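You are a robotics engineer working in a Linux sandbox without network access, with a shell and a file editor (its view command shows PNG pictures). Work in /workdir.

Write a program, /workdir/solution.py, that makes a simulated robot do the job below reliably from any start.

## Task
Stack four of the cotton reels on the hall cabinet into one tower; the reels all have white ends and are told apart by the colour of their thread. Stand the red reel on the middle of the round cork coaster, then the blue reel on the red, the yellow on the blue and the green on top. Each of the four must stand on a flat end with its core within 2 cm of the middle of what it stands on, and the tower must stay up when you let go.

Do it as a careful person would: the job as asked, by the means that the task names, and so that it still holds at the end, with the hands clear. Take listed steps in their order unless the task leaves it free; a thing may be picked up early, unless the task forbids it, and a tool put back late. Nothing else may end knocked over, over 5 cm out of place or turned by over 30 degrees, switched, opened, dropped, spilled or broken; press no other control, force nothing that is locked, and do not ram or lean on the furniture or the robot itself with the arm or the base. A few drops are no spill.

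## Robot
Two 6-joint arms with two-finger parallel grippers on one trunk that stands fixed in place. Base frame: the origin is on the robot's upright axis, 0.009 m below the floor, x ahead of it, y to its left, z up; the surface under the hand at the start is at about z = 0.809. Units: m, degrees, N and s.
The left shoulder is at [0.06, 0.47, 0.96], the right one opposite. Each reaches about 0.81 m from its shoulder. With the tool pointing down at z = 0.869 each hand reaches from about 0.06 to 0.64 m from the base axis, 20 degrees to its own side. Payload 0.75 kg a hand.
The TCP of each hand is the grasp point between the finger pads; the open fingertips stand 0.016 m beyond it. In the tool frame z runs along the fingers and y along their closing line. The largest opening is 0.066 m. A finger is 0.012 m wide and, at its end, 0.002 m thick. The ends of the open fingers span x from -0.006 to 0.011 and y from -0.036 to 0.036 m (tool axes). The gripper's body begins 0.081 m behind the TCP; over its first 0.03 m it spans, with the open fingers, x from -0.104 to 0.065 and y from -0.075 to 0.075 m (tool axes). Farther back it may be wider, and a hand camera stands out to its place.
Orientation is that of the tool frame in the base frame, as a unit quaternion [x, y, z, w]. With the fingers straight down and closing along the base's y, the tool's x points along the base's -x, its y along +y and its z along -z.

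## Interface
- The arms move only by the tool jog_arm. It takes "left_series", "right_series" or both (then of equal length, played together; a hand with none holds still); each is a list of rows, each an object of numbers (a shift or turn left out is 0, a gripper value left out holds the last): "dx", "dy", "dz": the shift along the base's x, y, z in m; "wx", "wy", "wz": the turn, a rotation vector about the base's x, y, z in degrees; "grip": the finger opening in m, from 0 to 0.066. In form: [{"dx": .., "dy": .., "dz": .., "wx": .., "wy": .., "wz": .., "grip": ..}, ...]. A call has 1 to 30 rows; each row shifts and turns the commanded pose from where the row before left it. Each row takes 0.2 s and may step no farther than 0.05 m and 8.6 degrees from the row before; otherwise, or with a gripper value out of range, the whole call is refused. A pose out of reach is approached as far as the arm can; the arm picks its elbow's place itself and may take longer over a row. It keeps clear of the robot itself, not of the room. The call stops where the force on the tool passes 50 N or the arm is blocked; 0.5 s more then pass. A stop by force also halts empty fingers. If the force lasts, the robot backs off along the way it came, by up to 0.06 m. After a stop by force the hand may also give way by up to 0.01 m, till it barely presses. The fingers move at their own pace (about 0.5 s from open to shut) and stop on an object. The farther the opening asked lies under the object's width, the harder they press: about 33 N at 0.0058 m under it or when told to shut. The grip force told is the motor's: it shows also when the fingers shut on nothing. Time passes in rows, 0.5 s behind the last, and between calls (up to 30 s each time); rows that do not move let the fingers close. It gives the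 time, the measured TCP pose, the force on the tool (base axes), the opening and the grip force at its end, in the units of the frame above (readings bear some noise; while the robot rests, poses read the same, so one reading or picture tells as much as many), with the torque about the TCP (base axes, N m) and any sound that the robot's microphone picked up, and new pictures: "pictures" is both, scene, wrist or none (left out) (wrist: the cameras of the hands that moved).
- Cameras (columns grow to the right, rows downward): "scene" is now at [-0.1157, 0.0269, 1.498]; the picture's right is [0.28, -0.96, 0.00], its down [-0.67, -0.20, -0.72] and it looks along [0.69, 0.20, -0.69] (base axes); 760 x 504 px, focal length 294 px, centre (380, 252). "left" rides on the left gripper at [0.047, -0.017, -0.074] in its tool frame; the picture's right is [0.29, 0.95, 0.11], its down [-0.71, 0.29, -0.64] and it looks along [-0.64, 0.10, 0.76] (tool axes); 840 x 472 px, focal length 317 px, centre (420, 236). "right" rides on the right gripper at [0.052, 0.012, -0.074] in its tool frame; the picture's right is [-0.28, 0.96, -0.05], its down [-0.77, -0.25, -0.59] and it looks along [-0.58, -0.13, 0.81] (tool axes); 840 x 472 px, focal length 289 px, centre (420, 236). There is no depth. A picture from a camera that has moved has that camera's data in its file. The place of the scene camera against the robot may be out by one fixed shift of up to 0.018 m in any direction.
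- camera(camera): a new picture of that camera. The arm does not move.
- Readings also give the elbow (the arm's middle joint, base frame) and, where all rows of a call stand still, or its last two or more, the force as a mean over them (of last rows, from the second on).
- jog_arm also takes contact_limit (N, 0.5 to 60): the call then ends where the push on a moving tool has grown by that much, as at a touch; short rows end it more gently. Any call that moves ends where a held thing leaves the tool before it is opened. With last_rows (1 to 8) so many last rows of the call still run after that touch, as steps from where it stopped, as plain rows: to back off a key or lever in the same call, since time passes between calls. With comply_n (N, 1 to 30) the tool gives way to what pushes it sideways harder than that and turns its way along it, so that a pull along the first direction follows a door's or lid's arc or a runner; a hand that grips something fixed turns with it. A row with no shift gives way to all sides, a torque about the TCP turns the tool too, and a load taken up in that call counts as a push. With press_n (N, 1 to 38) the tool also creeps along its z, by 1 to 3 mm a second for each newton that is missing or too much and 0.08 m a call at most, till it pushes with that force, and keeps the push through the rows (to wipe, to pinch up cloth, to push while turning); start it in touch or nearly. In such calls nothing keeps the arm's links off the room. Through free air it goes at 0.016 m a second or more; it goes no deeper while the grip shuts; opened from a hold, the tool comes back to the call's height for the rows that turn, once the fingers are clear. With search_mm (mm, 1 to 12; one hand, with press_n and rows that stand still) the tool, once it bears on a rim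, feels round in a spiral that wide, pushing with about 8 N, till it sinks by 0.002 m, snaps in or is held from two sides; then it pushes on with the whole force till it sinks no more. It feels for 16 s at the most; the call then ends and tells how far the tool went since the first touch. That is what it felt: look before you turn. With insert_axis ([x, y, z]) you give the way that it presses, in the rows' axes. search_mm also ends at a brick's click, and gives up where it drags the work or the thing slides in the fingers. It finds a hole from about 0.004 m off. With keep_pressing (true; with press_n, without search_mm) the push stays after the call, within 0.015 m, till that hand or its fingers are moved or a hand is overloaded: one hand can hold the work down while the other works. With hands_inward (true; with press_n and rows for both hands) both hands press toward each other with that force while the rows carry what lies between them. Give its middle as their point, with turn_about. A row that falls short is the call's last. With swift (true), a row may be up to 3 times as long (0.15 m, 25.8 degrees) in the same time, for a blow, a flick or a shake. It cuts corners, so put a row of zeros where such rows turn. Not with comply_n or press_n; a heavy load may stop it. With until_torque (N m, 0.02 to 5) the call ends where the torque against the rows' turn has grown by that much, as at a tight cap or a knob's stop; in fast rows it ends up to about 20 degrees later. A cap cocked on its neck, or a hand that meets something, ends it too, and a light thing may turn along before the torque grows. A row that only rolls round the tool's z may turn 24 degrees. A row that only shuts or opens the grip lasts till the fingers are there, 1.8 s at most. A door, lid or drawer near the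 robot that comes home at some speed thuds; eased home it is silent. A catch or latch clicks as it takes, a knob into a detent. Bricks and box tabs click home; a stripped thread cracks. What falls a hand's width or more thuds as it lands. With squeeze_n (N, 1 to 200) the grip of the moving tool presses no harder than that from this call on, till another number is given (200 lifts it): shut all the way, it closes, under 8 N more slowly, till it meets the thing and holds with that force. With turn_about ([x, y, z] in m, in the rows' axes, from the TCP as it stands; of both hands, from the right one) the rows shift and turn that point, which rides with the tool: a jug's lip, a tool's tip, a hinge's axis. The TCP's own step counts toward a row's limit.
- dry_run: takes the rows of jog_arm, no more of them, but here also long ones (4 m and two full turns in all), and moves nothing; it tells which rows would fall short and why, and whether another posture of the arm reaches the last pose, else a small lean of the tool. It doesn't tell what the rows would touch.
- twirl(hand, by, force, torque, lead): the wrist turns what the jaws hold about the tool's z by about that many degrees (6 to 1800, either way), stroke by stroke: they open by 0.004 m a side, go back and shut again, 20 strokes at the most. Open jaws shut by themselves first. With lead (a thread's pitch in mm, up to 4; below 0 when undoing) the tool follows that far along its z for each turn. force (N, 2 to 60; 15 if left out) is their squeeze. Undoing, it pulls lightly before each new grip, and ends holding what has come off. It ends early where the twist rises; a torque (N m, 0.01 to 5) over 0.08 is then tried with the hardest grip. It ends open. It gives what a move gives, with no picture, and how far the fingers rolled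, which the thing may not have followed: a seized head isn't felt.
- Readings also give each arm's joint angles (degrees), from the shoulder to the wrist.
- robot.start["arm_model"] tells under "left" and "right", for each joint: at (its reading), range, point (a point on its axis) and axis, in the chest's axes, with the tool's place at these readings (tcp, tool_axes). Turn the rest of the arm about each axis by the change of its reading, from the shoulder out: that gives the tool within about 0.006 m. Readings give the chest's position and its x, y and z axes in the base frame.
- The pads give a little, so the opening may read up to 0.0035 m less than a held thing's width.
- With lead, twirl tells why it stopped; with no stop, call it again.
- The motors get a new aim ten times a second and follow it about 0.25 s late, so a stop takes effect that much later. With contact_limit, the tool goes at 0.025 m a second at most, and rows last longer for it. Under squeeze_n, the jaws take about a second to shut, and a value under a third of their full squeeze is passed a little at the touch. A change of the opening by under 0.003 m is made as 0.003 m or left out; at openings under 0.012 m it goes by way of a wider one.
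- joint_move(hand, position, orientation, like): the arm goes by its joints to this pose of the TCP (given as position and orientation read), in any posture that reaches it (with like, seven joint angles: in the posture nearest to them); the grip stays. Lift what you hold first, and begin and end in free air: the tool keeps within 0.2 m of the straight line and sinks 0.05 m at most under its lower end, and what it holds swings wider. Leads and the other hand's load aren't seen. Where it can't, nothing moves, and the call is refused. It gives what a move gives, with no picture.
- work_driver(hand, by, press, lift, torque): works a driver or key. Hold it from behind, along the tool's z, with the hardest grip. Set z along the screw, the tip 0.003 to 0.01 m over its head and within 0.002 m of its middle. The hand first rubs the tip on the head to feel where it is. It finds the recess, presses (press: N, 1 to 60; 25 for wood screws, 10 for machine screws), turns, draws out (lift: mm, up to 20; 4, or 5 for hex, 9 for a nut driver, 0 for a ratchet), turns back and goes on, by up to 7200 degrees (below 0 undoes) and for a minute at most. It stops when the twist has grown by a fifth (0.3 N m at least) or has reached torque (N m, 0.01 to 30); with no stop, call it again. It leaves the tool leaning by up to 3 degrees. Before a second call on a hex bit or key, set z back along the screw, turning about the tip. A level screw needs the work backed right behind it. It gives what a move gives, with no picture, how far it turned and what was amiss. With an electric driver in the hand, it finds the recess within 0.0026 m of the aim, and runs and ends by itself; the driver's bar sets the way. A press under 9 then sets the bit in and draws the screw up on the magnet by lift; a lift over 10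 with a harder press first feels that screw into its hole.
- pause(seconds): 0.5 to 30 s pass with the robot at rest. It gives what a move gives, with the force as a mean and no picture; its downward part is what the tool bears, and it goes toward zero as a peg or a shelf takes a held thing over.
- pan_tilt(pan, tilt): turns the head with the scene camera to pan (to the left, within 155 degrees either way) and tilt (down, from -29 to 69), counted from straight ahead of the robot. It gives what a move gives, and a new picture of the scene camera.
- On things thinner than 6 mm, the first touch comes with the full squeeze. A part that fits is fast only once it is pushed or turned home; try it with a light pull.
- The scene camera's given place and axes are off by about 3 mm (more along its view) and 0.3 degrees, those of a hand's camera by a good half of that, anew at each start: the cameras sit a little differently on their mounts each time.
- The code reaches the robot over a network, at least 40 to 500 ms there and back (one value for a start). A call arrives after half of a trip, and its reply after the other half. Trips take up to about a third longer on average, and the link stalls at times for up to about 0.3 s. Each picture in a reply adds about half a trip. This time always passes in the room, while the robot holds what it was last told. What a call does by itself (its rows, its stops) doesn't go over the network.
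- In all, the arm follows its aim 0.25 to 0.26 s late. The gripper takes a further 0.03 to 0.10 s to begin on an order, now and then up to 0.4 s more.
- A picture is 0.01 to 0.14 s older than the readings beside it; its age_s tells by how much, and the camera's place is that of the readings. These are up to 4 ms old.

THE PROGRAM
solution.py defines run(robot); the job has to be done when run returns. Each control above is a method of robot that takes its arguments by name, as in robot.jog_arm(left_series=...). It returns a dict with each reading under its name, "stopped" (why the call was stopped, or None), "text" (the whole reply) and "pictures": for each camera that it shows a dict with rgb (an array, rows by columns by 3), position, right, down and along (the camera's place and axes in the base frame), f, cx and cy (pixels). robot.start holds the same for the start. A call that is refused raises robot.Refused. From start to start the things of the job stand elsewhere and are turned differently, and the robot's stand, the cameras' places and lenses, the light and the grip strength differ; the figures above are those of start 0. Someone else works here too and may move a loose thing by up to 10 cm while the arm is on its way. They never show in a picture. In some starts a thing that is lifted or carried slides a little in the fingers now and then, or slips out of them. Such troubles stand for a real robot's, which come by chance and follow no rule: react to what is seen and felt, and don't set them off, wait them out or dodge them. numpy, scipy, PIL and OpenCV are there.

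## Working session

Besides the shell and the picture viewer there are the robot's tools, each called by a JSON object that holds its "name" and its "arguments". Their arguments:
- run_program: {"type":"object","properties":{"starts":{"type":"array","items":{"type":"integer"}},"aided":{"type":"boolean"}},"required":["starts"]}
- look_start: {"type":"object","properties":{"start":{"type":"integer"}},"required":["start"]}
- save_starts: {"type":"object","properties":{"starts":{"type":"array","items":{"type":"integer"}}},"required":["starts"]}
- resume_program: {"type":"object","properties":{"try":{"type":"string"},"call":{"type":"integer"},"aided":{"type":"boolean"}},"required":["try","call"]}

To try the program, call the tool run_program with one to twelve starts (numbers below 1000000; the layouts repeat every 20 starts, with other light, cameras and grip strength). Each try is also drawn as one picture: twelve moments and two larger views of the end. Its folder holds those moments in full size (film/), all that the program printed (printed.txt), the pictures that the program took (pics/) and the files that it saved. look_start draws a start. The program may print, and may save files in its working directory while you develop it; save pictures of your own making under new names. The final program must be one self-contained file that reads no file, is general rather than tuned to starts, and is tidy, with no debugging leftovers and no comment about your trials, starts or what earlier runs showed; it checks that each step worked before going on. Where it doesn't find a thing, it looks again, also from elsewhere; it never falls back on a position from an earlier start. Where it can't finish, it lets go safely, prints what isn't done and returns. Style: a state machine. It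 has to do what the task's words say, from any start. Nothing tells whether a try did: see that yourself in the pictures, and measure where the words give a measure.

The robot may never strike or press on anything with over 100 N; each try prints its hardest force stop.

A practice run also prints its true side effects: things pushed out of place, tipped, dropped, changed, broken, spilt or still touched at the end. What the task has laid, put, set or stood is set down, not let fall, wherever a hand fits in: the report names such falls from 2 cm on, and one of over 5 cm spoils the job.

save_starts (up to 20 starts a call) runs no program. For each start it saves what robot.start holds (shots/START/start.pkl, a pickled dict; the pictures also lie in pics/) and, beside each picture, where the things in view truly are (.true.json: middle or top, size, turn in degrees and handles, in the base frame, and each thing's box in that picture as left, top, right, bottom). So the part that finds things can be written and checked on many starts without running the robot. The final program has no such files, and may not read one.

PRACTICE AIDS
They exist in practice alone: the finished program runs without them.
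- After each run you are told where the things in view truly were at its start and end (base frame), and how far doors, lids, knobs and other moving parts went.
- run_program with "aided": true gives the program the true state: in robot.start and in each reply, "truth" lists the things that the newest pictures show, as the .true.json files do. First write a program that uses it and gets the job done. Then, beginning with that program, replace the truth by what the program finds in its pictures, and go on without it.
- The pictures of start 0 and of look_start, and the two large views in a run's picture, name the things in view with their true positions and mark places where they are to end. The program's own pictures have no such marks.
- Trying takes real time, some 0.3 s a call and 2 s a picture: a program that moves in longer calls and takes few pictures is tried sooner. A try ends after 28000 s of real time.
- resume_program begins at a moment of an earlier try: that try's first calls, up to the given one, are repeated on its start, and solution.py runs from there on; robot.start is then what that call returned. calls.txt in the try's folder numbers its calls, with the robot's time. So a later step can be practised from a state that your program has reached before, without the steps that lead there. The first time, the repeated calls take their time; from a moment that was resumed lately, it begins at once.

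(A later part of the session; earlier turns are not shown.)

View /workdir/dev/w.png

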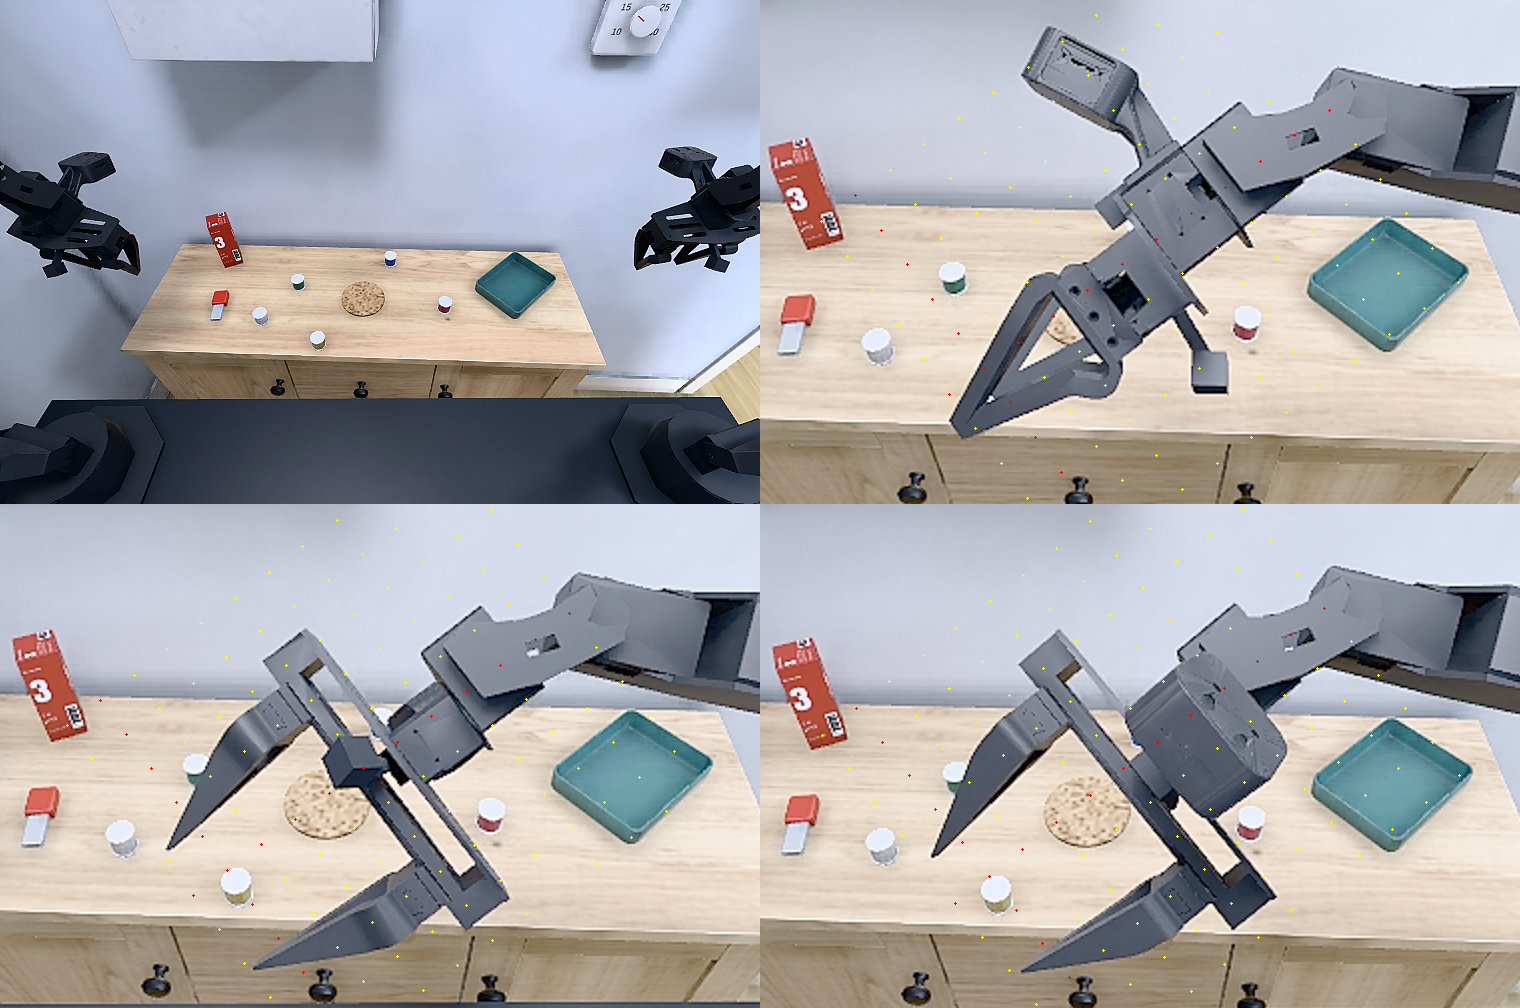

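```bash
cd /workdir; cat > dev/joints.py <<'E'
import pickle,numpy as np,sys
from scipy.spatial.transform import Rotation as Ro
np.set_printoptions(precision=2,suppress=True,linewidth=200,floatmode='fixed',sign=' ')
def fk(m,q):
    R=np.eye(3);t=np.zeros(3);ax=[];pt=[]
    for j in [0,1,3,4,5,6]:
        a=np.array(m['axis'][j]);p=np.array(m['point'][j]);ax.append(R@a);pt.append(R@p+t)
        Q=Ro.from_rotvec(a*np.radians(q[j]-m['at'][j])).as_matrix();t=R@(p-Q@p)+t;R=R@Q
    p=R@m['tcp']+t;ax=np.array(ax)
    return p+[0,0,.9601],R@np.array(m['tool_axes']).T,np.r_[np.cross(ax,p-np.array(pt)).T,ax.T]
if __name__=='__main__':
  for run,s in [('002_start0',0),('003_start2',2)]:
    M=pickle.load(open(f'shots/{s}/start.pkl','rb'))['arm_model'];last={h:np.array(M[h]['at']) for h in M}
    for i,(t,h,cp,cR,o) in enumerate(pickle.load(open(f'runs/{run}/log.pkl','rb'))):
        q=np.array(o[h+'_joint angles']);p,R,J=fk(M[h],q);mp=np.array(o[h+'_position']);mR=Ro.from_quat(o[h+'_orientation']).as_matrix()
        e=np.r_[cp-mp,Ro.from_matrix(cR@mR.T).as_rotvec()]
        if i<36: print(f'{i:2d} {t[:6]:6s}',h[0],'fk %.1f %.1f'%(np.linalg.norm(p-mp)*1e3,np.degrees(Ro.from_matrix(R@mR.T).magnitude())),'dq',' '.join('%5.1f'%v for v in np.delete(q-last[h],2)),'lead',np.degrees(np.linalg.solve(J,e)))
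        last[h]=q
E
python dev/joints.py
```

```text
 0 park   l fk 0.3 0.2 dq -23.6 -34.8  38.8  -0.5 -14.0 -43.5 lead [ 0.23 -0.45  1.02 -0.79 -1.04  0.45]
 1 high   r fk 0.6 0.1 dq   1.3 -24.4  51.3   2.2 -61.4 -55.2 lead [ 0.44 -0.69  0.61 -1.99 -1.28  1.99]
 2 pre    r fk 0.1 0.0 dq  -0.2   8.6   5.4   2.5 -15.8  -2.9 lead [ 0.61  1.71 -0.02 -4.32 -1.32  4.60]
 3 at     r fk 0.8 0.1 dq   0.1  10.5   1.1  11.0 -11.3 -10.8 lead [ 0.61  1.75 -0.23 -8.97 -1.38  9.16]
 4 at2    r fk 0.2 0.0 dq   0.0   0.0   0.1   0.8  -0.2  -0.8 lead [  0.79   1.55  -0.26 -14.05  -1.16  14.40]
 5 shut   r fk 0.7 0.1 dq   0.1   0.0   0.1   5.4   0.0  -5.5 lead [  0.74   1.53  -0.22 -16.83  -1.39  17.39]
 6 lift   r fk 0.1 0.0 dq   0.1 -15.6 -10.1 -19.9  27.9  20.1 lead [ 0.59 -1.28 -0.08 -2.14 -0.70  2.42]
 7 over   r fk 0.6 0.1 dq   1.5  37.2 -59.5  -0.4  20.9   0.7 lead [ 0.64  0.24 -0.16 -1.46 -0.67  1.23]
 8 gap0.0 r fk 0.4 0.1 dq   0.0   5.8   9.1   0.6 -15.3  -0.7 lead [ 0.51  0.39  0.31 -2.03 -1.08  1.82]
 9 gap0.0 r fk 0.4 0.1 dq  -0.2   0.9   1.7   0.5  -2.8  -0.9 lead [ 0.28  0.67  0.14 -2.01 -0.93  1.83]
10 gap0.0 r fk 0.4 0.1 dq  -0.2   0.2   0.0   0.3  -0.1  -0.3 lead [ 0.27  0.73 -0.01 -2.00 -0.86  1.82]
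11 gap0.0 r fk 0.3 0.1 dq  -0.1   0.4   0.5   0.1  -0.9  -0.2 lead [ 0.35  0.93 -0.14 -2.12 -0.93  1.99]
12 gap0.0 r fk 0.7 0.1 dq   0.0   0.9   0.0   0.0  -0.5  -0.1 lead [ 0.45  0.77 -0.24 -2.37 -1.07  2.33]
13 gap0   r fk 0.5 0.1 dq   0.0   0.1   0.0   0.0  -0.1   0.0 lead [ 0.50  1.01 -0.70 -2.45 -0.85  2.45]
14 open   r fk 0.7 0.1 dq   0.0   0.0   0.0  -0.2  -0.1   0.0 lead [ 0.52  1.02 -0.70 -2.20 -0.70  2.47]
15 back   r fk 0.1 0.1 dq   0.0  -7.0   5.1   0.1   3.5   0.0 lead [ 0.47 -2.03  0.23 -2.25 -0.26  2.39]
16 up     r fk 0.4 0.1 dq   0.0  -4.3 -16.3  -0.9  21.4   1.2 lead [ 0.44 -2.33  0.24 -1.59 -0.73  1.54]
17 high   r fk 0.5 0.1 dq  -2.2 -23.0  44.4   0.3 -22.2  -0.2 lead [ 0.39 -1.76  1.34 -2.19 -1.69  2.37]
18 pre    r fk 0.4 0.2 dq  -0.1   5.5   4.6   0.9 -12.3  -1.1 lead [ 0.33  1.04  0.70 -2.86 -1.63  2.94]
19 at     r fk 0.2 0.1 dq  -0.1   9.2   1.6   3.4 -10.6  -3.6 lead [ 0.39  1.19 -0.05 -5.62 -1.19  5.99]
20 at2    r fk 0.2 0.1 dq   0.0   0.0   0.0   0.0   0.0   0.1 lead [ 0.45  1.05 -0.33 -6.08 -0.92  6.43]
21 shut   r fk 0.7 0.2 dq   0.0   0.0  -0.1  -0.6   0.0   1.1 lead [ 0.39  1.05 -0.34 -5.13 -0.84  4.87]
22 lift   r fk 0.4 0.1 dq  -0.2 -11.9  -9.8  -3.4  24.4   2.9 lead [ 0.64 -1.74 -0.06 -2.65 -0.94  3.07]
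23 over   r fk 0.4 0.1 dq   3.3  22.7 -40.0  -1.3  14.8   2.0 lead [ 0.39  0.68 -1.22 -1.27  0.33  0.99]
24 gap0.0 r fk 0.6 0.1 dq  -0.2   3.5   7.1   0.8 -11.2  -1.1 lead [ 0.23  0.92 -0.21 -1.83 -0.40  1.56]
25 gap0.0 r fk 0.9 0.1 dq  -0.4   1.4   2.6   0.5  -3.8  -0.8 lead [ 0.18  0.93 -0.52 -1.96 -0.11  1.71]
26 gap0.0 r fk 0.9 0.1 dq   0.0   0.0   0.0   0.0   0.0   0.0 lead [ 0.18  0.78 -0.65 -1.97  0.16  1.73]
27 gap0.0 r fk 0.7 0.1 dq   0.0   0.4   0.0   0.1  -0.2  -0.1 lead [ 0.23  0.78 -0.40 -1.97 -0.26  1.88]
28 gap0.0 r fk 0.4 0.1 dq   0.0   0.3   0.3   0.1  -0.9  -0.1 lead [ 0.22  0.93 -0.50 -1.97 -0.04  1.79]
29 gap0   r fk 0.4 0.1 dq  -0.1   0.3   0.5   0.1  -0.8  -0.2 lead [ 0.27  0.94 -0.49 -2.06 -0.07  1.92]
30 open   r fk 0.2 0.1 dq   0.0   0.2   0.0  -0.3   0.0   0.0 lead [ 0.30  0.71 -0.47 -1.97 -0.06  2.17]
31 back   r fk 0.1 0.1 dq   0.0  -6.9   4.3   0.0   4.8   0.0 lead [ 0.23 -1.83 -0.01 -1.92 -0.11  2.12]
32 up     r fk 0.2 0.1 dq   0.0  -2.8 -13.7  -0.6  17.1   0.9 lead [ 0.20 -2.16  0.01 -1.39 -0.46  1.44]
33 park   r fk 0.5 0.1 dq -28.5 -58.0  57.8  -2.4  22.8   9.4 lead [ 0.51 -0.87  2.13 -1.00 -1.45  0.85]
34 high   l fk 0.3 0.2 dq  25.5  17.3   0.4   1.7 -27.8  -8.3 lead [ 0.74  0.64  0.28 -1.32 -1.43  1.15]
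35 pre    l fk 0.2 0.1 dq   0.5  10.1   7.4   0.6 -18.4  -0.7 lead [ 0.47  1.22  0.22 -2.02 -1.13  2.03]
 0 park   l fk 0.3 0.1 dq -37.5 -42.2  41.2   0.4 -14.2 -49.5 lead [ 0.49 -0.59  1.07 -0.70 -1.09  0.51]
 1 park   r fk 0.2 0.2 dq -38.4 -50.1  33.8   0.4   0.6 -50.4 lead [-0.10 -0.64  1.53 -0.60 -1.02 -0.18]
 2 a      r fk 0.3 0.1 dq  57.9  40.4 -50.3   0.5   5.0  -1.4 lead [ 0.47 -0.53  1.35 -0.72 -0.98 -0.22]
 3 side   r fk 0.4 0.1 dq   2.9   0.0  10.4  50.9 -33.9  -7.3 lead [ 0.22 -0.57  1.39  0.20 -0.69 -0.90]
 4 front  r fk 0.7 0.2 dq   0.7   0.0   0.6  -2.2  -1.1  91.8 lead [-0.46 -0.62  0.87  2.42  0.18 -2.64]
 5 side   r fk 0.3 0.1 dq  -0.4   0.0   0.0   2.7   0.4 -92.0 lead [-0.05 -0.61  0.83 -0.32 -0.08 -0.62]
 6 front  r fk 0.5 0.1 dq  -0.3   0.8  -1.6  -0.8   2.7 -89.1 lead [ 0.34 -1.42  2.43  0.26 -2.78 -1.41]
 7 side   r fk 0.3 0.0 dq   0.0   0.0   1.3   0.9  -2.3  88.5 lead [ 0.29 -1.35  1.05 -0.51 -0.45 -0.03]
 8 nat    r fk 0.2 0.0 dq -20.3   0.4  16.1 -50.8   5.9   7.1 lead [ 0.28  0.11  1.17 -1.58 -1.17  1.20]
 9 54,42  r fk 0.4 0.1 dq  -0.1  -2.1  27.2   4.6 -45.6  -5.2 lead [ 0.28 -0.65  0.71 -5.08 -1.48  5.31]
10 54,20  r fk 0.1 0.0 dq   0.1   5.7 -17.2  -4.9  32.2   5.3 lead [ 0.27  0.67 -0.48 -1.29 -0.27  1.12]
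11 20,20  r fk 0.2 0.1 dq   5.6   2.1  -3.0 -16.9   5.8  48.4 lead [ 0.12  0.82 -0.72 -0.50  0.25  0.48]
12 20,42  r fk 0.6 0.1 dq   6.7  -2.6  14.2 -37.8 -15.0  37.3 lead [ 0.12 -0.88 -0.02 -0.21  0.16  0.53]
13 54,42  r fk 0.4 0.0 dq -12.2  -4.9   6.3  58.5 -23.5 -89.9 lead [ 0.17 -0.99  0.46 -4.42 -0.93  4.68]
14 85,42  r fk 0.5 0.1 dq -11.4   2.9  -5.5  48.0  23.0 -76.2 lead [ 0.29  0.28  0.22  0.35 -1.91 -0.70]
15 85,20  r fk 0.4 0.1 dq   5.9   4.9 -15.3 -36.4  16.0  36.2 lead [ 0.59  0.25 -0.01 -1.63 -1.12  1.32]
16 54,20  r fk 0.3 0.0 dq   5.4  -0.5   2.4 -15.3  -5.7  43.9 lead [ 0.26 -1.27  0.46 -1.30 -0.83  1.38]
17 54,-25 r fk 0.3 0.1 dq   0.1  29.1 -48.4  -0.5  62.8   1.4 lead [ 0.20  0.23 -0.03 -0.91 -0.26  0.06]
18 120,-2 r fk 0.4 0.1 dq   8.9  -7.4  16.0 -20.7 -16.6 -54.9 lead [ 0.29 -2.82  2.44 -1.12 -2.62  0.57]
19 120,45 r fk 0.4 0.1 dq -26.5 -13.0  27.4  70.0 -25.5 -52.1 lead [-0.12 -0.68  1.30  0.40 -1.49 -1.25]
20 54,20  r fk 0.4 0.1 dq  17.4  -9.8   5.8 -49.0 -21.1 106.0 lead [ 0.34 -0.16 -0.34 -1.14 -0.42  1.01]
```

```bash
cd /workdir; cat > dev/col.py <<'E'
import pickle,json,numpy as np,cv2
np.set_printoptions(precision=2,suppress=True,linewidth=200,floatmode='fixed',sign=' ')
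def chroma(rgb):
    l=np.log(cv2.GaussianBlur(rgb.astype(np.float32),(0,0),.7)+8)
    return np.dstack([l[...,0]-(l[...,1]+l[...,2])/2,.866*(l[...,1]-l[...,2])]),l
S={}
def add(k,v): S.setdefault(k,[]).append(v)
pol=lambda c:[np.degrees(np.arctan2(c[1],c[0]))%360 if np.degrees(np.arctan2(c[1],c[0]))<-60 else np.degrees(np.arctan2(c[1],c[0])),np.hypot(*c)]
for i in range(20):
    s=pickle.load(open(f'shots/{i}/start.pkl','rb'))
    T0=json.load(open(f'shots/{i}/pics/000_scene.true.json'))['things']
    names={tuple(o['centre']):n for o,n in zip([o for o in T0 if o['name']=='cotton reel'],['red','blue','yellow','green','grey'])}
    for cam,p in s['pictures'].items():
        k='S' if cam=='scene' else 'W'
        c,l=chroma(p['rgb']);H,W=c.shape[:2]
        g=np.stack(np.meshgrid(np.arange(.27,.53,.005),np.arange(-.25,.35,.005),[.8]),-1).reshape(-1,3)-p['position']
        d=g@p['along'];u=(p['cx']+p['f']*g@p['right']/d).astype(int);v=(p['cy']+p['f']*g@p['down']/d).astype(int)
        ok=(d>0)&(u>=0)&(u<W)&(v>=0)&(v<H);u,v=u[ok],v[ok];ok=p['rgb'][v,u].max(1)>60
        wood=np.median(c[v[ok],u[ok]],0);add(k+' wood abs',np.r_[wood,np.median(p['rgb'][v[ok],u[ok]].max(1))])
        c=c-wood+[.30,.24]
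        for o in json.load(open(f'shots/{i}/pics/000_{cam}.true.json'))['things']:
            if 'box' not in o: continue
            b=o['box'];cc=c[b[1]:b[3],b[0]:b[2]].reshape(-1,2);mx=p['rgb'][b[1]:b[3],b[0]:b[2]].reshape(-1,3).max(1);mn=p['rgb'][b[1]:b[3],b[0]:b[2]].reshape(-1,3).min(1)
            if len(cc)<60 or (mx<20).mean()>.1 and k=='W': continue
            n=names.get(tuple(o['centre']))
            if n:
                add(k+' white',np.r_[np.median(cc[mn>=np.percentile(mn,80)],0),np.percentile(mn,90)])
                w=np.array(o['centre'])-p['position']
                if n!='grey' and -w[2]/np.linalg.norm(w)<.85 and b[0]>0 and b[1]>0 and b[2]<W-1:
                    sat=np.hypot(*cc.T);m=sat>=np.percentile(sat,85);add(k+' '+n,np.r_[pol(np.median(cc[m],0)),np.median(mx[m])])
            elif o['name'] in('coaster',):
                cx,cy=(b[0]+b[2])//2,(b[1]+b[3])//2;r=(b[3]-b[1])//3
                add(k+' cork-wood',np.r_[c[cy-r:cy+r,max(0,cx-r):cx+r].reshape(-1,2).mean(0)-[.3,.24],0])
            elif o['name'] in('key bowl','meter key'):
                sat=np.hypot(*cc.T);m=sat>=np.percentile(sat,70);add(k+' '+o['name'],np.r_[pol(np.median(cc[m],0)),np.median(mx[m])])
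for k in sorted(S):
    a=np.array(S[k]);print(f'{k:14s}',len(a),*[np.percentile(a[:,j],[0,10,50,90,100]) if j<2 else np.percentile(a[:,j],[0,50,100]).astype(int) for j in range(3)])
E
python dev/col.py
```

```text
S blue         20 [ 213.61  215.12  220.03  224.85  226.98] [ 0.38  0.43  0.68  0.92  0.99] [ 40  65  91]
S cork-wood    20 [ 0.10  0.10  0.11  0.12  0.15] [ 0.06  0.07  0.08  0.10  0.15] [ 0  0  0]
S green        20 [  39.66  136.85  149.22  155.89  166.85] [ 0.39  0.44  0.62  0.80  0.83] [  20   31  135]
S key bowl     20 [ 173.91  177.42  180.93  184.81  187.35] [ 0.59  0.84  1.05  1.13  1.46] [ 53  74  97]
S meter key    20 [  0.67   6.09  11.60  19.65  19.99] [ 1.26  1.34  1.53  1.69  2.07] [  91  139  186]
S red          18 [-11.74  -9.58  -4.68   1.01   3.73] [ 0.47  0.52  0.76  1.06  1.14] [ 49  71  93]
S white        100 [-0.05 -0.01  0.03  0.06  0.12] [-0.05  0.00  0.04  0.08  0.12] [  91  194  248]
S wood abs     20 [ 0.13  0.16  0.20  0.29  0.36] [ 0.07  0.08  0.14  0.21  0.23] [ 136  162  204]
S yellow       17 [ 42.51  44.94  48.92  50.26  50.93] [ 0.45  0.56  0.66  0.90  0.93] [  61   88  118]
W blue         16 [ 208.11  211.06  216.23  221.40  227.38] [ 0.50  0.63  0.98  1.15  1.24] [ 41  60  89]
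W cork-wood    23 [ 0.02  0.10  0.13  0.16  0.19] [-0.03  0.07  0.10  0.12  0.17] [ 0  0  0]
W green        12 [ 144.91  147.68  156.17  165.05  166.09] [ 0.52  0.72  0.96  1.23  1.29] [ 28  36  78]
W key bowl     17 [  50.41  167.89  179.92  185.60  186.00] [ 0.56  0.70  0.84  1.19  1.30] [ 41  69  99]
W meter key    18 [-0.66  6.89 15.10 21.97 37.59] [ 0.43  1.18  1.58  2.01  2.21] [  86  128  196]
W red          6 [-9.93 -8.90  0.20  6.66  9.18] [ 1.00  1.21  1.53  1.68  1.77] [  72   81  112]
W white        142 [-0.08 -0.04 -0.00  0.04  0.32] [-0.05 -0.03  0.03  0.06  0.27] [  49  179  239]
W wood abs     40 [ 0.08  0.15  0.20  0.26  0.31] [ 0.06  0.10  0.15  0.21  0.22] [ 128  158  211]
W yellow       5 [ 48.71  49.86  52.64  54.37  55.00] [ 0.81  0.87  1.27  1.53  1.54] [  83  112  115]
```

```bash
cd /workdir; ls runs/002_start0/pics | head -5; cat > dev/p0_head.py <<'E'
"""Stack the red, blue, yellow and green cotton reels on the cork coaster.

The scene camera maps the cabinet top. A planner chooses the hand and a slanted
grasp that is in reach and clear of everything else. At that slant the hand
camera sees both the held reel and what it is to stand on, so grasping and
setting down are steered by sight. The class Job at the end is the state machine.
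"""
from dataclasses import dataclass
from itertools import product

import cv2
import numpy as np
from scipy import ndimage
from scipy.spatial import cKDTree
from scipy.spatial.transform import Rotation

ORDER = ("red", "blue", "yellow", "green")
HANDS = ("left", "right")
UP = np.array([0.0, 0.0, 1.0])

# Sizes of the things, m.
REEL_HEIGHT = 0.030
HALF = REEL_HEIGHT / 2
END_RADIUS = 0.0147
END_THICKNESS = 0.0025
THREAD_RADIUS = 0.013
COASTER_RADIUS = 0.05
COASTER_THICKNESS = 0.006
ROUGH_HEIGHT = 0.80     # plane of the scene camera's map; the hand cameras measure the real one

# Colours are log ratios (red against cyan, green against blue), balanced on the wood.
WOOD = np.array([0.30, 0.24])
# Thread: hue and its tolerance in degrees, then the saturation from which it counts.
THREADS = {"red": (-3, 20, 0.3), "blue": (220, 25, 0.25), "yellow": (56, 10, 0.6),
           "green": (147, 24, 0.25)}

RANDOM = np.random.default_rng(0)


# ---------------------------------------------------------------- geometry

def norm(v):
    return np.linalg.norm(v, axis=-1)


def unit(v):
    return v / (norm(v)[..., None] + 1e-12)


def flat(v):
    """The horizontal part of a vector."""
    return v * np.array([1.0, 1.0, 0.0])


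def angle(a, b):
    return np.degrees(np.arccos(np.clip(unit(a) @ unit(b), -1, 1)))


def turn(rotation_vector):
    return Rotation.from_rotvec(rotation_vector, degrees=True).as_matrix()


def turn_between(a, b):
    """The least rotation that takes direction a to direction b."""
    return turn(unit(np.cross(a, b)) * angle(a, b))


def frame_around(direction):
    """Three orthonormal rows, the last of which is the direction."""
    last = unit(direction)
    first = unit(np.cross(last, np.eye(3)[np.argmin(abs(last))]))
    return np.array([first, np.cross(last, first), last])


def ramp(x, zero, one):
    return np.clip((x - zero) / (one - zero), 0, 1)


def maximise(score, start, spread, rounds=8, count=120):
    """Cross-entropy search; score rates a batch of parameter rows."""
    mean, cover = np.array(start, float), np.diag(np.square(spread) + 1e-14)
    for _ in range(rounds):
        steps = RANDOM.standard_normal((count, len(mean))) @ np.linalg.cholesky(cover).T
        steps[0] = 0
        best = steps[np.argsort(-score(mean + steps))[:count // 8]]
        mean = mean + best.mean(0)
        cover = 0.15 * cover + 0.4 * best.T @ best / len(best) + 0.45 * np.cov(best.T)
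    return mean


E
cat > dev/p1_vision.py <<'E'
# ---------------------------------------------------------------- pictures

class View:
    """One picture with its camera, and the maps that are derived from it."""

    def __init__(self, picture, far=False):
        self.far = far
        self.place = np.array(picture["position"], float)
        self.axes = np.array([picture[k] for k in ("right", "down", "along")], float)
        self.f = picture["f"]
        self.middle = np.array([picture["cx"], picture["cy"]]) - 0.5
        self.rgb = cv2.GaussianBlur(np.asarray(picture["rgb"], np.float32), (0, 0),
                                    0.4 if far else 0.7)
        self.light = np.log(self.rgb.mean(2) + 8)
        r, g, b = np.moveaxis(np.log(self.rgb + 8), 2, 0)
        self.colour = np.dstack([r - (g + b) / 2, 0.866 * (g - b)])
        self.colour += WOOD - self.wood_colour()
        self.saturation = norm(self.colour)
        self.hue = np.degrees(np.arctan2(self.colour[..., 1], self.colour[..., 0]))
        self.maps = {}

    def wood_colour(self):
        x, y = np.meshgrid(np.arange(0.22, 0.6, 0.004), np.arange(-0.4, 0.45, 0.004))
        pixels = self.project(np.stack([x, y, np.full_like(x, ROUGH_HEIGHT)], -1))
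        colours = self.sample(self.colour, pixels)[self.sample(self.light, pixels) > 4.0]
        warm = colours[(colours.min(1) > 0) & (norm(colours) < 0.6)]
        return np.median(warm, 0) if len(warm) > 100 else 0.65 * WOOD

    def project(self, points):
        local = (points - self.place) @ self.axes.T
        return self.middle + self.f * local[..., :2] / np.maximum(local[..., 2:], 1e-3)

    def ray(self, pixels):
        """Directions through the pixels, of unit depth."""
        return (pixels - self.middle) / self.f @ self.axes[:2] + self.axes[2]

    def on_plane(self, pixels, height):
        rays = self.ray(pixels)
        return self.place + rays * (height - self.place[2]) / np.minimum(rays[..., 2:], -1e-3)

    def scale(self, point):
        """Pixels per metre at a point."""
        return self.f / max((point - self.place) @ self.axes[2], 0.03)

    def inside(self, pixels):
        return ((pixels > 1) & (pixels < np.array(self.light.shape[::-1]) - 2)).all(-1)

    @staticmethod
    def sample(image, pixels):
        """The image's values at a two-dimensional array of pixels; zero outside."""
        return cv2.remap(image, np.clip(pixels, -9, 9999).astype(np.float32), None,
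                         cv2.INTER_LINEAR)

    def cached(self, key, make):
        if key not in self.maps:
            self.maps[key] = make().astype(np.float32)
        return self.maps[key]

    def darkness(self):
        """How much darker than its surroundings each pixel is."""
        return self.cached("dark", lambda: np.log(
            cv2.medianBlur(self.rgb.mean(2).astype(np.uint8), 25) + 8.0) - self.light)

    def likeness(self, colour):
        """How much each pixel looks like this thread, or like a white end: 0 to 1."""
        def make():
            if colour == "white":
                lit = ramp(self.darkness(), 0.3, 0.05) if self.far else ramp(self.light, 3.1, 3.6)
                return ramp(self.saturation, 0.33, 0.15) * lit
            hue, width, least = THREADS[colour]
            if self.far:    # small patches are washed out, but stand out by being dark
                width, least = max(width, 22), min(least, 0.33)
                lit = ramp(self.darkness(), 0.1, 0.35)
            else:
                lit = ramp(self.rgb.max(2), *((15, 40) if colour == "blue" else (5, 15)))
            off = abs((self.hue - hue + 180) % 360 - 180)
            return (ramp(off, 1.3 * width, 0.8 * width) * lit
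                    * ramp(self.saturation, least - 0.1, least + 0.1))
        return self.cached(colour, make)

    def slope(self, colour, blur):
        """Gradient of a likeness, scaled so that a clean border gives 1."""
        def make():
            rows, columns = np.gradient(cv2.GaussianBlur(self.likeness(colour), (0, 0), blur))
            return np.dstack([columns, rows]) * 2.5 * np.hypot(blur, 0.8)
        return self.cached((colour, blur), make)

    def contrast(self, pixels, normals):
        """Strength of the picture's edges across the normals, whatever their colours."""
        def make():
            v, u = np.gradient(self.rgb, axis=(0, 1))
            return np.dstack([(u * u).mean(2), (u * v).mean(2), (v * v).mean(2)])
        uu, uv, vv = np.moveaxis(self.sample(self.cached("edges", make), pixels), -1, 0)
        u, v = normals[..., 0], normals[..., 1]
        return 0.5 * np.log1p(abs(uu * u * u + 2 * uv * u * v + vv * v * v) / 9)

    def patches(self, colour, least):
        """Middle and area of each patch of a thread's colour, largest first."""
        mask = (self.likeness(colour) > 0.5).astype(np.uint8)
        if not self.far:
            mask = cv2.morphologyEx(mask, cv2.MORPH_OPEN, np.ones((3, 3), np.uint8))
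        _, _, stats, middles = cv2.connectedComponentsWithStats(mask)
        found = [(m, s[cv2.CC_STAT_AREA]) for m, s in zip(middles[1:], stats[1:])]
        return sorted((p for p in found if p[1] >= least), key=lambda p: -p[1])


# ---------------------------------------------------------------- reels in a picture

@dataclass
class Reel:
    colour: str
    centre: np.ndarray
    axis: np.ndarray
    score: float = 0.0

    @property
    def upright(self):
        return abs(self.axis[2]) > 0.75


# The stretches of a reel's outline: the thread's borders with the near and the far
# end, the thread's two sides, and the rim of the near end against the background.
NEAR, FAR, SIDES, RIM = slice(0, 14), slice(14, 28), slice(28, 40), slice(40, 54)


def outline(view, centres, axes):
    """Pixels and inward normals along the outlines of a batch of reels."""
    sight = view.place - centres
    along = (sight * axes).sum(-1, keepdims=True)
    across = sight - along * axes
    axes = np.where(along < 0, -axes, axes)
    front = unit(across)
    side = np.cross(axes, front)
    limb = np.arccos(np.minimum(THREAD_RADIUS / (norm(across) + 1e-9), 1))[:, None]
    inner = HALF - END_THICKNESS
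    heights = np.linspace(-0.9 * inner, 0.4 * inner, 7)

    def arc(first, last):
        return np.radians(np.linspace(first, last, 15))[None]

    pixels, normals = [], []
    for radius, around, height in ((END_RADIUS, arc(55, -55), inner),
                                   (THREAD_RADIUS, arc(-70, 70), -inner),
                                   (THREAD_RADIUS, limb, heights),
                                   (THREAD_RADIUS, -limb, heights[::-1]),
                                   (END_RADIUS, arc(95, 265), HALF)):
        line = view.project(centres[:, None] + np.reshape(height, (1, -1, 1)) * axes[:, None]
                            + radius * np.cos(around)[..., None] * front[:, None]
                            + radius * np.sin(around)[..., None] * side[:, None])
        pixels.append((line[:, 1:] + line[:, :-1]) / 2)
        normals.append(unit(np.diff(line, axis=1))[..., ::-1] * [1, -1])
    return np.concatenate(pixels, 1), np.concatenate(normals, 1)


def agreement(view, colour, pixels, normals, blur):
    """How well the colours change across each outline point as a reel's would: up to 1."""
    thread = (view.sample(view.slope(colour, blur), pixels) * normals).sum(-1)
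    white = (view.sample(view.slope("white", blur), pixels) * normals).sum(-1)
    fits = 0.65 * thread - 0.35 * white
    fits[:, SIDES] = thread[:, SIDES]
    fits[:, RIM] = white[:, RIM]
    return fits


def fit_reel(view, guess, slack=0.006, lean=4.0, hidden_by=None):
    """Fit a reel's outline to a close picture, within about slack (m) and lean (degrees)."""
    shifts = frame_around(guess.centre - view.place)
    leans = frame_around(guess.axis)[:2]
    lean = np.radians(lean)
    scale = view.scale(guess.centre)
    depth = norm(guess.centre - view.place) / REEL_HEIGHT
    visible = np.ones_like(view.light)
    if hidden_by is not None:
        corners = view.project(reel_points(hidden_by.centre, hidden_by.axis, 0.0005))
        cv2.fillConvexPoly(visible, cv2.convexHull(corners.round().astype(np.int32)), 0)

    def pose(x):
        return guess.centre + x[:, :3] @ shifts, unit(guess.axis + x[:, 3:] @ leans)

    def score(x, blur, sharp):
        pixels, normals = outline(view, *pose(x))
        fits = agreement(view, guess.colour, pixels, normals, blur)
        if sharp:
            fits = 0.6 * fits + 0.6 * view.contrast(pixels, normals)
        return ((fits * view.sample(visible, pixels)).mean(1)
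                - 0.01 * np.square(x[:, 3:] / lean).sum(1))

    x = np.zeros(5)
    for reach, sharp in ((slack, False), (0.0018, False), (0.0007, True)):
        blur = max(1.0, round(0.6 * reach * scale))
        sway = min(lean, 60 * reach)
        x = maximise(lambda rows: score(rows, blur, sharp), x,
                     [reach, reach, min(reach, 0.003) * depth, sway, sway], 12 if sharp else 8)
    centres, axes = pose(x[None])
    pixels, normals = outline(view, centres, axes)
    seen = view.inside(pixels) * view.sample(visible, pixels)
    seen[:, RIM] *= 0.5
    fits = agreement(view, guess.colour, pixels, normals, max(1.0, round(0.0006 * scale)))
    axis = axes[0] if axes[0] @ UP >= 0 else -axes[0]
    return Reel(guess.colour, centres[0], axis, (fits * seen).sum() / max(seen.sum(), 26))


def reel_points(centre, axis, grow=0.0):
    """Points round the ends and the waist of a reel."""
    around, height = np.meshgrid(np.radians(np.arange(0, 360, 22.5)), [-1, 0, 1])
    local = np.stack([(END_RADIUS + grow) * np.cos(around), (END_RADIUS + grow) * np.sin(around),
                      (HALF + grow) * height], -1)
    return centre + local.reshape(-1, 3) @ frame_around(axis)


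E
cat > dev/t_fit.py <<'E'
import pickle,time,sys
exec(open('dev/p0_head.py').read()+open('dev/p1_vision.py').read())
np.set_printoptions(precision=1,suppress=True,linewidth=200,floatmode='fixed',sign=' ')
L=pickle.load(open('runs/002_start0/log.pkl','rb'))
def truth(o): return [t for t in o['truth'] if t['name']=='cotton reel']
if sys.argv[1]=='cal':
    cases=[(2,'red'),(4,'red'),(18,'blue'),(20,'blue'),(35,'yellow'),(37,'yellow'),(53,'green')]
    V=[]
    for i,c in cases:
        t,h,_,_,o=L[i];v=View(o['pictures'][h]);p=np.array(o[h+'_position'])
        g=min(truth(o),key=lambda t:norm(t['centre']-p));V.append((v,fit_reel(v,Reel(c,np.array(g['centre']),UP),.01)))
    for THREAD_RADIUS in(.0124,.0127,.013,.0133,.0136):
        print(THREAD_RADIUS,end=' ')
        for END_THICKNESS in(.002,.0025,.003,.0035):
            s=[]
            for v,r in V:
                r=fit_reel(v,r,.002);s.append(v.contrast(*outline(v,r.centre[None],r.axis[None])).mean())
            print('%.3f'%np.mean(s),end=' ')
        print()
else:
  k=-1
  for i,(t,h,_,_,o) in enumerate(L):
    if t=='high':k+=1
    if h not in o['pictures'] or t in('back',):continue
    t0=time.time();v=View(o['pictures'][h]);p=np.array(o[h+'_position']);R=Rotation.from_quat(o[h+'_orientation']).as_matrix()
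    g=min(truth(o),key=lambda t:norm(t['centre']-p));c=np.array(g['centre'])
    r=fit_reel(v,Reel(ORDER[k],c,UP),.01)
    s=f'{i:2d} {t:8s} {r.score:.2f} tool {(r.centre-p)@R*1e3} err {(r.centre-c)*1e3} ax {np.degrees(r.axis[:2])} {g["tilt"]}'
    if t.startswith('gap') and k:
        g2=max([t for t in truth(o) if t is not g],key=lambda t:t['centre'][2]);c2=np.array(g2['centre'])
        r2=fit_reel(v,Reel(ORDER[k-1],c2+r.centre-c,UP),.006,hidden_by=r)
        s+=f' | {r2.score:.2f} relerr {(r2.centre-r.centre-c2+c)*1e3} ax {np.degrees(r2.axis[:2])}'
    print(s,'%.1fs'%(time.time()-t0))
E
python dev/t_fit.py cal
```

```text
000_left.json
000_left.png
000_right.json
000_right.png
000_scene.json
0.0124 1.658 1.701 1.738 1.767 
0.0127 1.721 1.771 1.816 1.867 
0.013 1.782 1.841 1.918 1.944 
0.0133 1.847 1.939 1.994 1.980 
0.0136 1.922 1.992 2.013 1.958 
```

```bash
cd /workdir; sed -i 's/in(.0124,.0127,.013,.0133,.0136)/in(.0133,.0135,.0137,.014)/; s/in(.002,.0025,.003,.0035)/in(.0027,.003,.0033)/' dev/t_fit.py; python dev/t_fit.py cal; sed -i 's/^END_THICKNESS = .*/END_THICKNESS = 0.003/; s/^THREAD_RADIUS = .*/THREAD_RADIUS = 0.0135/' dev/p0_head.py; python dev/t_fit.py run | sed 's/  */ /g' | grep -v -e ' up ' -e at2
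```

```text
0.0133 1.967 1.994 1.996 
0.0135 2.000 2.013 1.998 
0.0137 2.011 2.007 1.976 
0.014 1.984 1.960 1.909 
 1 high 0.25 tool [ 65.9 0.1 129.3] err [-2.4 0.7 -3.0] ax [-4.7 1.0] 0 0.2s
 2 pre 0.98 tool [38.1 -1.4 67.1] err [ 1.5 0.1 -4.3] ax [ 2.8 -1.7] 0 0.2s
 3 at 0.97 tool [ 5.5 -4.0 8.8] err [ 4.9 -1.8 -2.9] ax [ 3.1 -1.1] 0 0.2s
 5 shut 0.84 tool [ 4.8 1.5 7.7] err [ 4.4 -0.8 -2.1] ax [ 2.8 -0.9] 0 0.2s
 6 lift 0.64 tool [ 5.0 1.3 8.0] err [ 3.4 -0.6 -2.4] ax [ 3.6 0.7] 2 0.2s
 7 over 0.74 tool [ 4.9 1.6 8.2] err [ 3.2 -0.4 -2.4] ax [ 3.0 -0.4] 1 0.2s
 8 gap0.03 0.76 tool [ 4.9 1.5 8.0] err [ 4.5 -1.3 -2.0] ax [ 2.6 -0.7] 1 0.2s
 9 gap0.015 0.84 tool [ 5.1 1.2 7.5] err [ 4.9 -1.2 -1.4] ax [ 2.4 -0.9] 1 0.2s
10 gap0.015 0.83 tool [ 5.0 1.2 7.4] err [ 4.6 -1.5 -1.4] ax [ 2.4 -0.8] 1 0.2s
11 gap0.008 0.84 tool [ 5.1 1.3 7.8] err [ 5.0 -1.0 -1.6] ax [ 2.4 -0.8] 1 0.2s
12 gap0.003 0.84 tool [ 5.3 1.5 7.7] err [ 4.6 -1.4 -2.3] ax [ 2.5 -0.5] 1 0.2s
13 gap0 0.84 tool [ 4.8 1.3 7.6] err [ 4.8 -1.4 -2.0] ax [ 2.5 -0.5] 1 0.2s
14 open 0.96 tool [ 5.7 1.9 8.3] err [ 4.9 -1.4 -2.6] ax [ 3.4 -1.1] 0 0.2s
17 high 0.35 tool [ 62.3 -0.0 126.5] err [-2.1 2.7 -5.2] ax [ 0.9 -3.5] 0 0.1s
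18 pre 0.87 tool [41.6 -2.2 72.6] err [ 1.4 0.3 -4.4] ax [ 2.8 -1.7] 0 0.1s
19 at 0.97 tool [ 2.5 -6.3 8.7] err [ 6.1 -2.2 -2.9] ax [ 2.8 -1.2] 0 0.2s
21 shut 0.80 tool [ 3.3 1.2 7.9] err [ 5.7 -2.0 -2.6] ax [ 2.6 -0.8] 0 0.2s
22 lift 0.70 tool [ 2.9 1.6 7.4] err [ 3.1 -0.5 -2.4] ax [ 4.4 1.2] 3 0.2s
23 over 0.67 tool [ 2.9 1.4 7.7] err [ 3.9 -0.5 -2.0] ax [ 2.7 -0.4] 1 0.2s
24 gap0.03 0.69 tool [ 3.3 1.3 7.7] err [ 4.9 -0.7 -2.5] ax [ 2.3 -0.8] 1 | 0.89 relerr [-4.6 2.1 -1.7] ax [ 2.7 -1.8] 0.2s
25 gap0.015 0.74 tool [ 3.4 1.3 7.7] err [ 4.3 -0.7 -2.1] ax [ 2.3 -0.8] 1 | 0.97 relerr [-2.1 1.4 -1.8] ax [ 3.4 -1.5] 0.3s
26 gap0.015 0.74 tool [ 3.4 1.3 7.7] err [ 4.3 -0.7 -2.0] ax [ 2.3 -0.8] 1 | 0.96 relerr [-2.0 1.6 -1.8] ax [ 3.5 -1.5] 0.3s
27 gap0.008 0.75 tool [ 3.0 1.2 7.6] err [ 5.0 -0.9 -1.9] ax [ 2.4 -0.7] 1 | 0.98 relerr [-2.2 1.8 -1.9] ax [ 3.2 -1.2] 0.3s
28 gap0.003 0.77 tool [ 3.1 1.3 7.8] err [ 5.1 -1.5 -2.6] ax [ 2.2 -0.9] 1 | 0.97 relerr [-2.1 2.3 -1.5] ax [ 3.0 -0.6] 0.2s
29 gap0 0.78 tool [ 3.3 1.5 7.8] err [ 4.3 -1.6 -2.6] ax [ 2.2 -0.8] 1 | 0.99 relerr [-0.4 2.1 -0.6] ax [ 3.3 -0.8] 0.3s
30 open 0.83 tool [ 1.1 1.9 6.4] err [ 4.8 -1.2 -2.7] ax [ 3.1 -1.0] 0 0.2s
34 high 0.26 tool [ 35.9 9.1 152.3] err [ 8.3 2.0 -3.2] ax [-4.1 -2.3] 0 0.2s
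35 pre 0.71 tool [ 19.2 7.5 64.7] err [ 5.9 -0.5 -4.1] ax [-1.4 0.0] 0 0.2s
36 at 0.93 tool [-0.1 4.1 12.1] err [ 4.5 -1.6 -3.6] ax [-1.2 -1.1] 0 0.2s
38 shut 0.76 tool [ 0.0 2.7 11.4] err [ 3.9 -2.1 -3.4] ax [-0.3 -0.4] 0 0.2s
39 lift 0.75 tool [-0.1 2.6 11.4] err [ 4.9 -1.7 -4.0] ax [ 0.5 -2.2] 2 0.2s
40 over 0.62 tool [ 0.4 2.4 12.3] err [ 5.8 -2.7 -3.6] ax [-0.4 1.2] 2 0.2s
41 gap0.03 0.64 tool [ 0.4 2.4 12.6] err [ 4.9 -1.8 -3.8] ax [-0.7 1.3] 3 | 0.64 relerr [ 1.1 1.0 -1.2] ax [-2.3 -0.9] 0.3s
42 gap0.015 0.67 tool [ 0.5 2.4 12.6] err [ 4.5 -1.8 -3.8] ax [-0.7 1.3] 3 | 0.81 relerr [ 0.8 0.6 -0.9] ax [-1.9 -0.7] 0.3s
43 gap0.015 0.68 tool [ 0.4 2.7 12.4] err [ 5.3 -1.7 -4.1] ax [-0.4 1.1] 2 | 0.86 relerr [ 2.1 -1.1 -5.1] ax [-0.8 -1.5] 0.3s
44 gap0.008 0.69 tool [ 0.5 2.8 12.2] err [ 5.4 -2.0 -3.2] ax [-0.2 0.8] 2 | 0.85 relerr [ 1.3 -0.4 -4.4] ax [-0.9 -1.3] 0.3s
45 gap0.003 0.70 tool [ 0.3 2.6 12.3] err [ 5.2 -1.7 -3.4] ax [-0.1 0.8] 2 | 0.83 relerr [ 0.4 -0.2 -1.9] ax [-1.5 -1.2] 0.3s
46 gap0 0.71 tool [ 0.4 2.3 12.4] err [ 5.1 -2.3 -3.3] ax [-0.2 0.9] 2 | 0.85 relerr [ 0.9 0.0 -3.2] ax [-1.2 -1.1] 0.3s
47 open 0.92 tool [ 0.7 2.3 14.6] err [ 5.2 -2.0 -4.3] ax [-1.1 -1.3] 0 0.2s
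50 high 0.26 tool [ 44.7 8.4 130.3] err [ 5.6 1.7 -1.3] ax [-0.8 -2.1] 0 0.1s
51 pre 0.74 tool [ 26.9 3.1 76.9] err [ 5.9 -0.5 -3.3] ax [-1.6 -0.8] 0 0.2s
52 at 0.71 tool [-0.9 -1.2 9.5] err [ 4.2 -2.6 -2.4] ax [-0.8 -1.2] 0 0.2s
54 shut 0.47 tool [-3.8 1.8 9.1] err [ 4.5 -2.5 -2.3] ax [-0.7 -1.4] 0 0.2s
55 lift 0.39 tool [-1.6 1.0 7.0] err [ 2.1 -1.2 -2.0] ax [ 2.8 -2.3] 1 0.2s
56 over 0.58 tool [-2.4 2.4 12.1] err [ 4.3 -2.4 -3.5] ax [ 0.1 1.1] 3 0.2s
57 gap0.03 0.57 tool [-2.5 2.2 12.5] err [ 4.6 -2.8 -3.2] ax [-0.6 2.1] 4 | 0.61 relerr [ 2.0 1.8 -1.4] ax [-1.0 -1.2] 0.3s
58 gap0.015 0.58 tool [-2.6 2.6 12.2] err [ 4.6 -3.1 -3.1] ax [-1.3 3.0] 4 | 0.76 relerr [ 1.8 1.6 -1.4] ax [-1.3 -0.9] 0.3s
59 gap0.015 0.34 tool [-0.6 1.5 10.4] err [ 2.6 -1.2 -2.5] ax [ 0.2 0.9] 4 | 0.77 relerr [ 3.8 -0.6 -2.1] ax [-1.2 -0.9] 0.3s
60 gap0.008 0.33 tool [-1.3 2.2 13.1] err [ 3.4 -2.3 -4.6] ax [ 1.6 -1.0] 4 | 0.83 relerr [ 3.0 -0.1 -0.3] ax [-1.3 -1.4] 0.3s
61 gap0.003 0.57 tool [-2.3 2.4 12.2] err [ 4.2 -3.2 -2.8] ax [-1.4 3.0] 4 | 0.84 relerr [ 1.6 1.0 -1.7] ax [-1.4 -1.5] 0.3s
62 gap0 0.57 tool [-2.7 2.7 12.5] err [ 4.5 -2.3 -2.8] ax [-1.3 3.2] 4 | 0.84 relerr [ 1.2 0.9 -0.4] ax [-1.5 -0.8] 0.3s
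63 open 0.70 tool [-3.3 1.6 14.1] err [ 5.5 -3.0 -3.0] ax [-1.2 -1.3] 0 0.2s
```

```bash
cd /workdir; cat > dev/t_map.py <<'E'
import pickle,time,sys
exec(open('dev/p0_head.py').read()+open('dev/p1_vision.py').read())
L=pickle.load(open('runs/002_start0/log.pkl','rb'))
rows=[]
row=[]
for i,c in[(55,'green'),(59,'green'),(41,'yellow')]:
    t,h,_,_,o=L[i];v=View(o['pictures'][h]);sl=np.s_[0:280,390:590]
    row+=[255*(v.rgb[sl]/255)**.6,np.dstack([v.likeness(c),v.likeness('white'),v.likeness('white')])[sl]*255]
    if c=='green': print([(x,v.rgb[160,x].round().astype(int).tolist(),int(v.hue[160,x]),round(float(v.saturation[160,x]),2)) for x in range(440,520,10)])
rows.append(np.hstack(row))
for i in(7,9):
    t,h,_,_,o=L[i];v=View(o['pictures'][h]);sl=np.s_[0:220,200:600]
    w=cv2.GaussianBlur((v.colour-WOOD)@unit(WOOD),(0,0),1)
    rows.append(np.hstack([v.rgb[sl],np.dstack([ramp(w,-.1,.3)[sl]*255]*3),np.dstack([ramp(norm(np.dstack(np.gradient(v.light))),0,.08)[sl]*255]*3)]))
cv2.imwrite('dev/w.png',np.vstack(rows)[...,::-1])
E
python dev/t_map.py
```

```text
[(440, [1, 15, 11], 156, 0.7), (450, [3, 30, 21], 157, 1.04), (460, [4, 36, 25], 159, 1.1), (470, [3, 36, 26], 159, 1.12), (480, [4, 34, 25], 160, 1.03), (490, [5, 36, 28], 161, 1.0), (500, [7, 34, 30], 162, 0.83), (510, [13, 33, 34], 168, 0.54)]
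[(440, [1, 14, 11], 155, 0.66), (450, [3, 29, 21], 158, 0.99), (460, [4, 40, 28], 159, 1.12), (470, [5, 43, 30], 159, 1.12), (480, [5, 43, 30], 160, 1.16), (490, [7, 45, 33], 159, 1.03), (500, [12, 42, 35], 158, 0.75), (510, [27, 47, 47], 155, 0.33)][ WARN:0@0.591] global loadsave.cpp:1063 imwrite_ Unsupported depth image for selected encoder is fallbacked to CV_8U.
```

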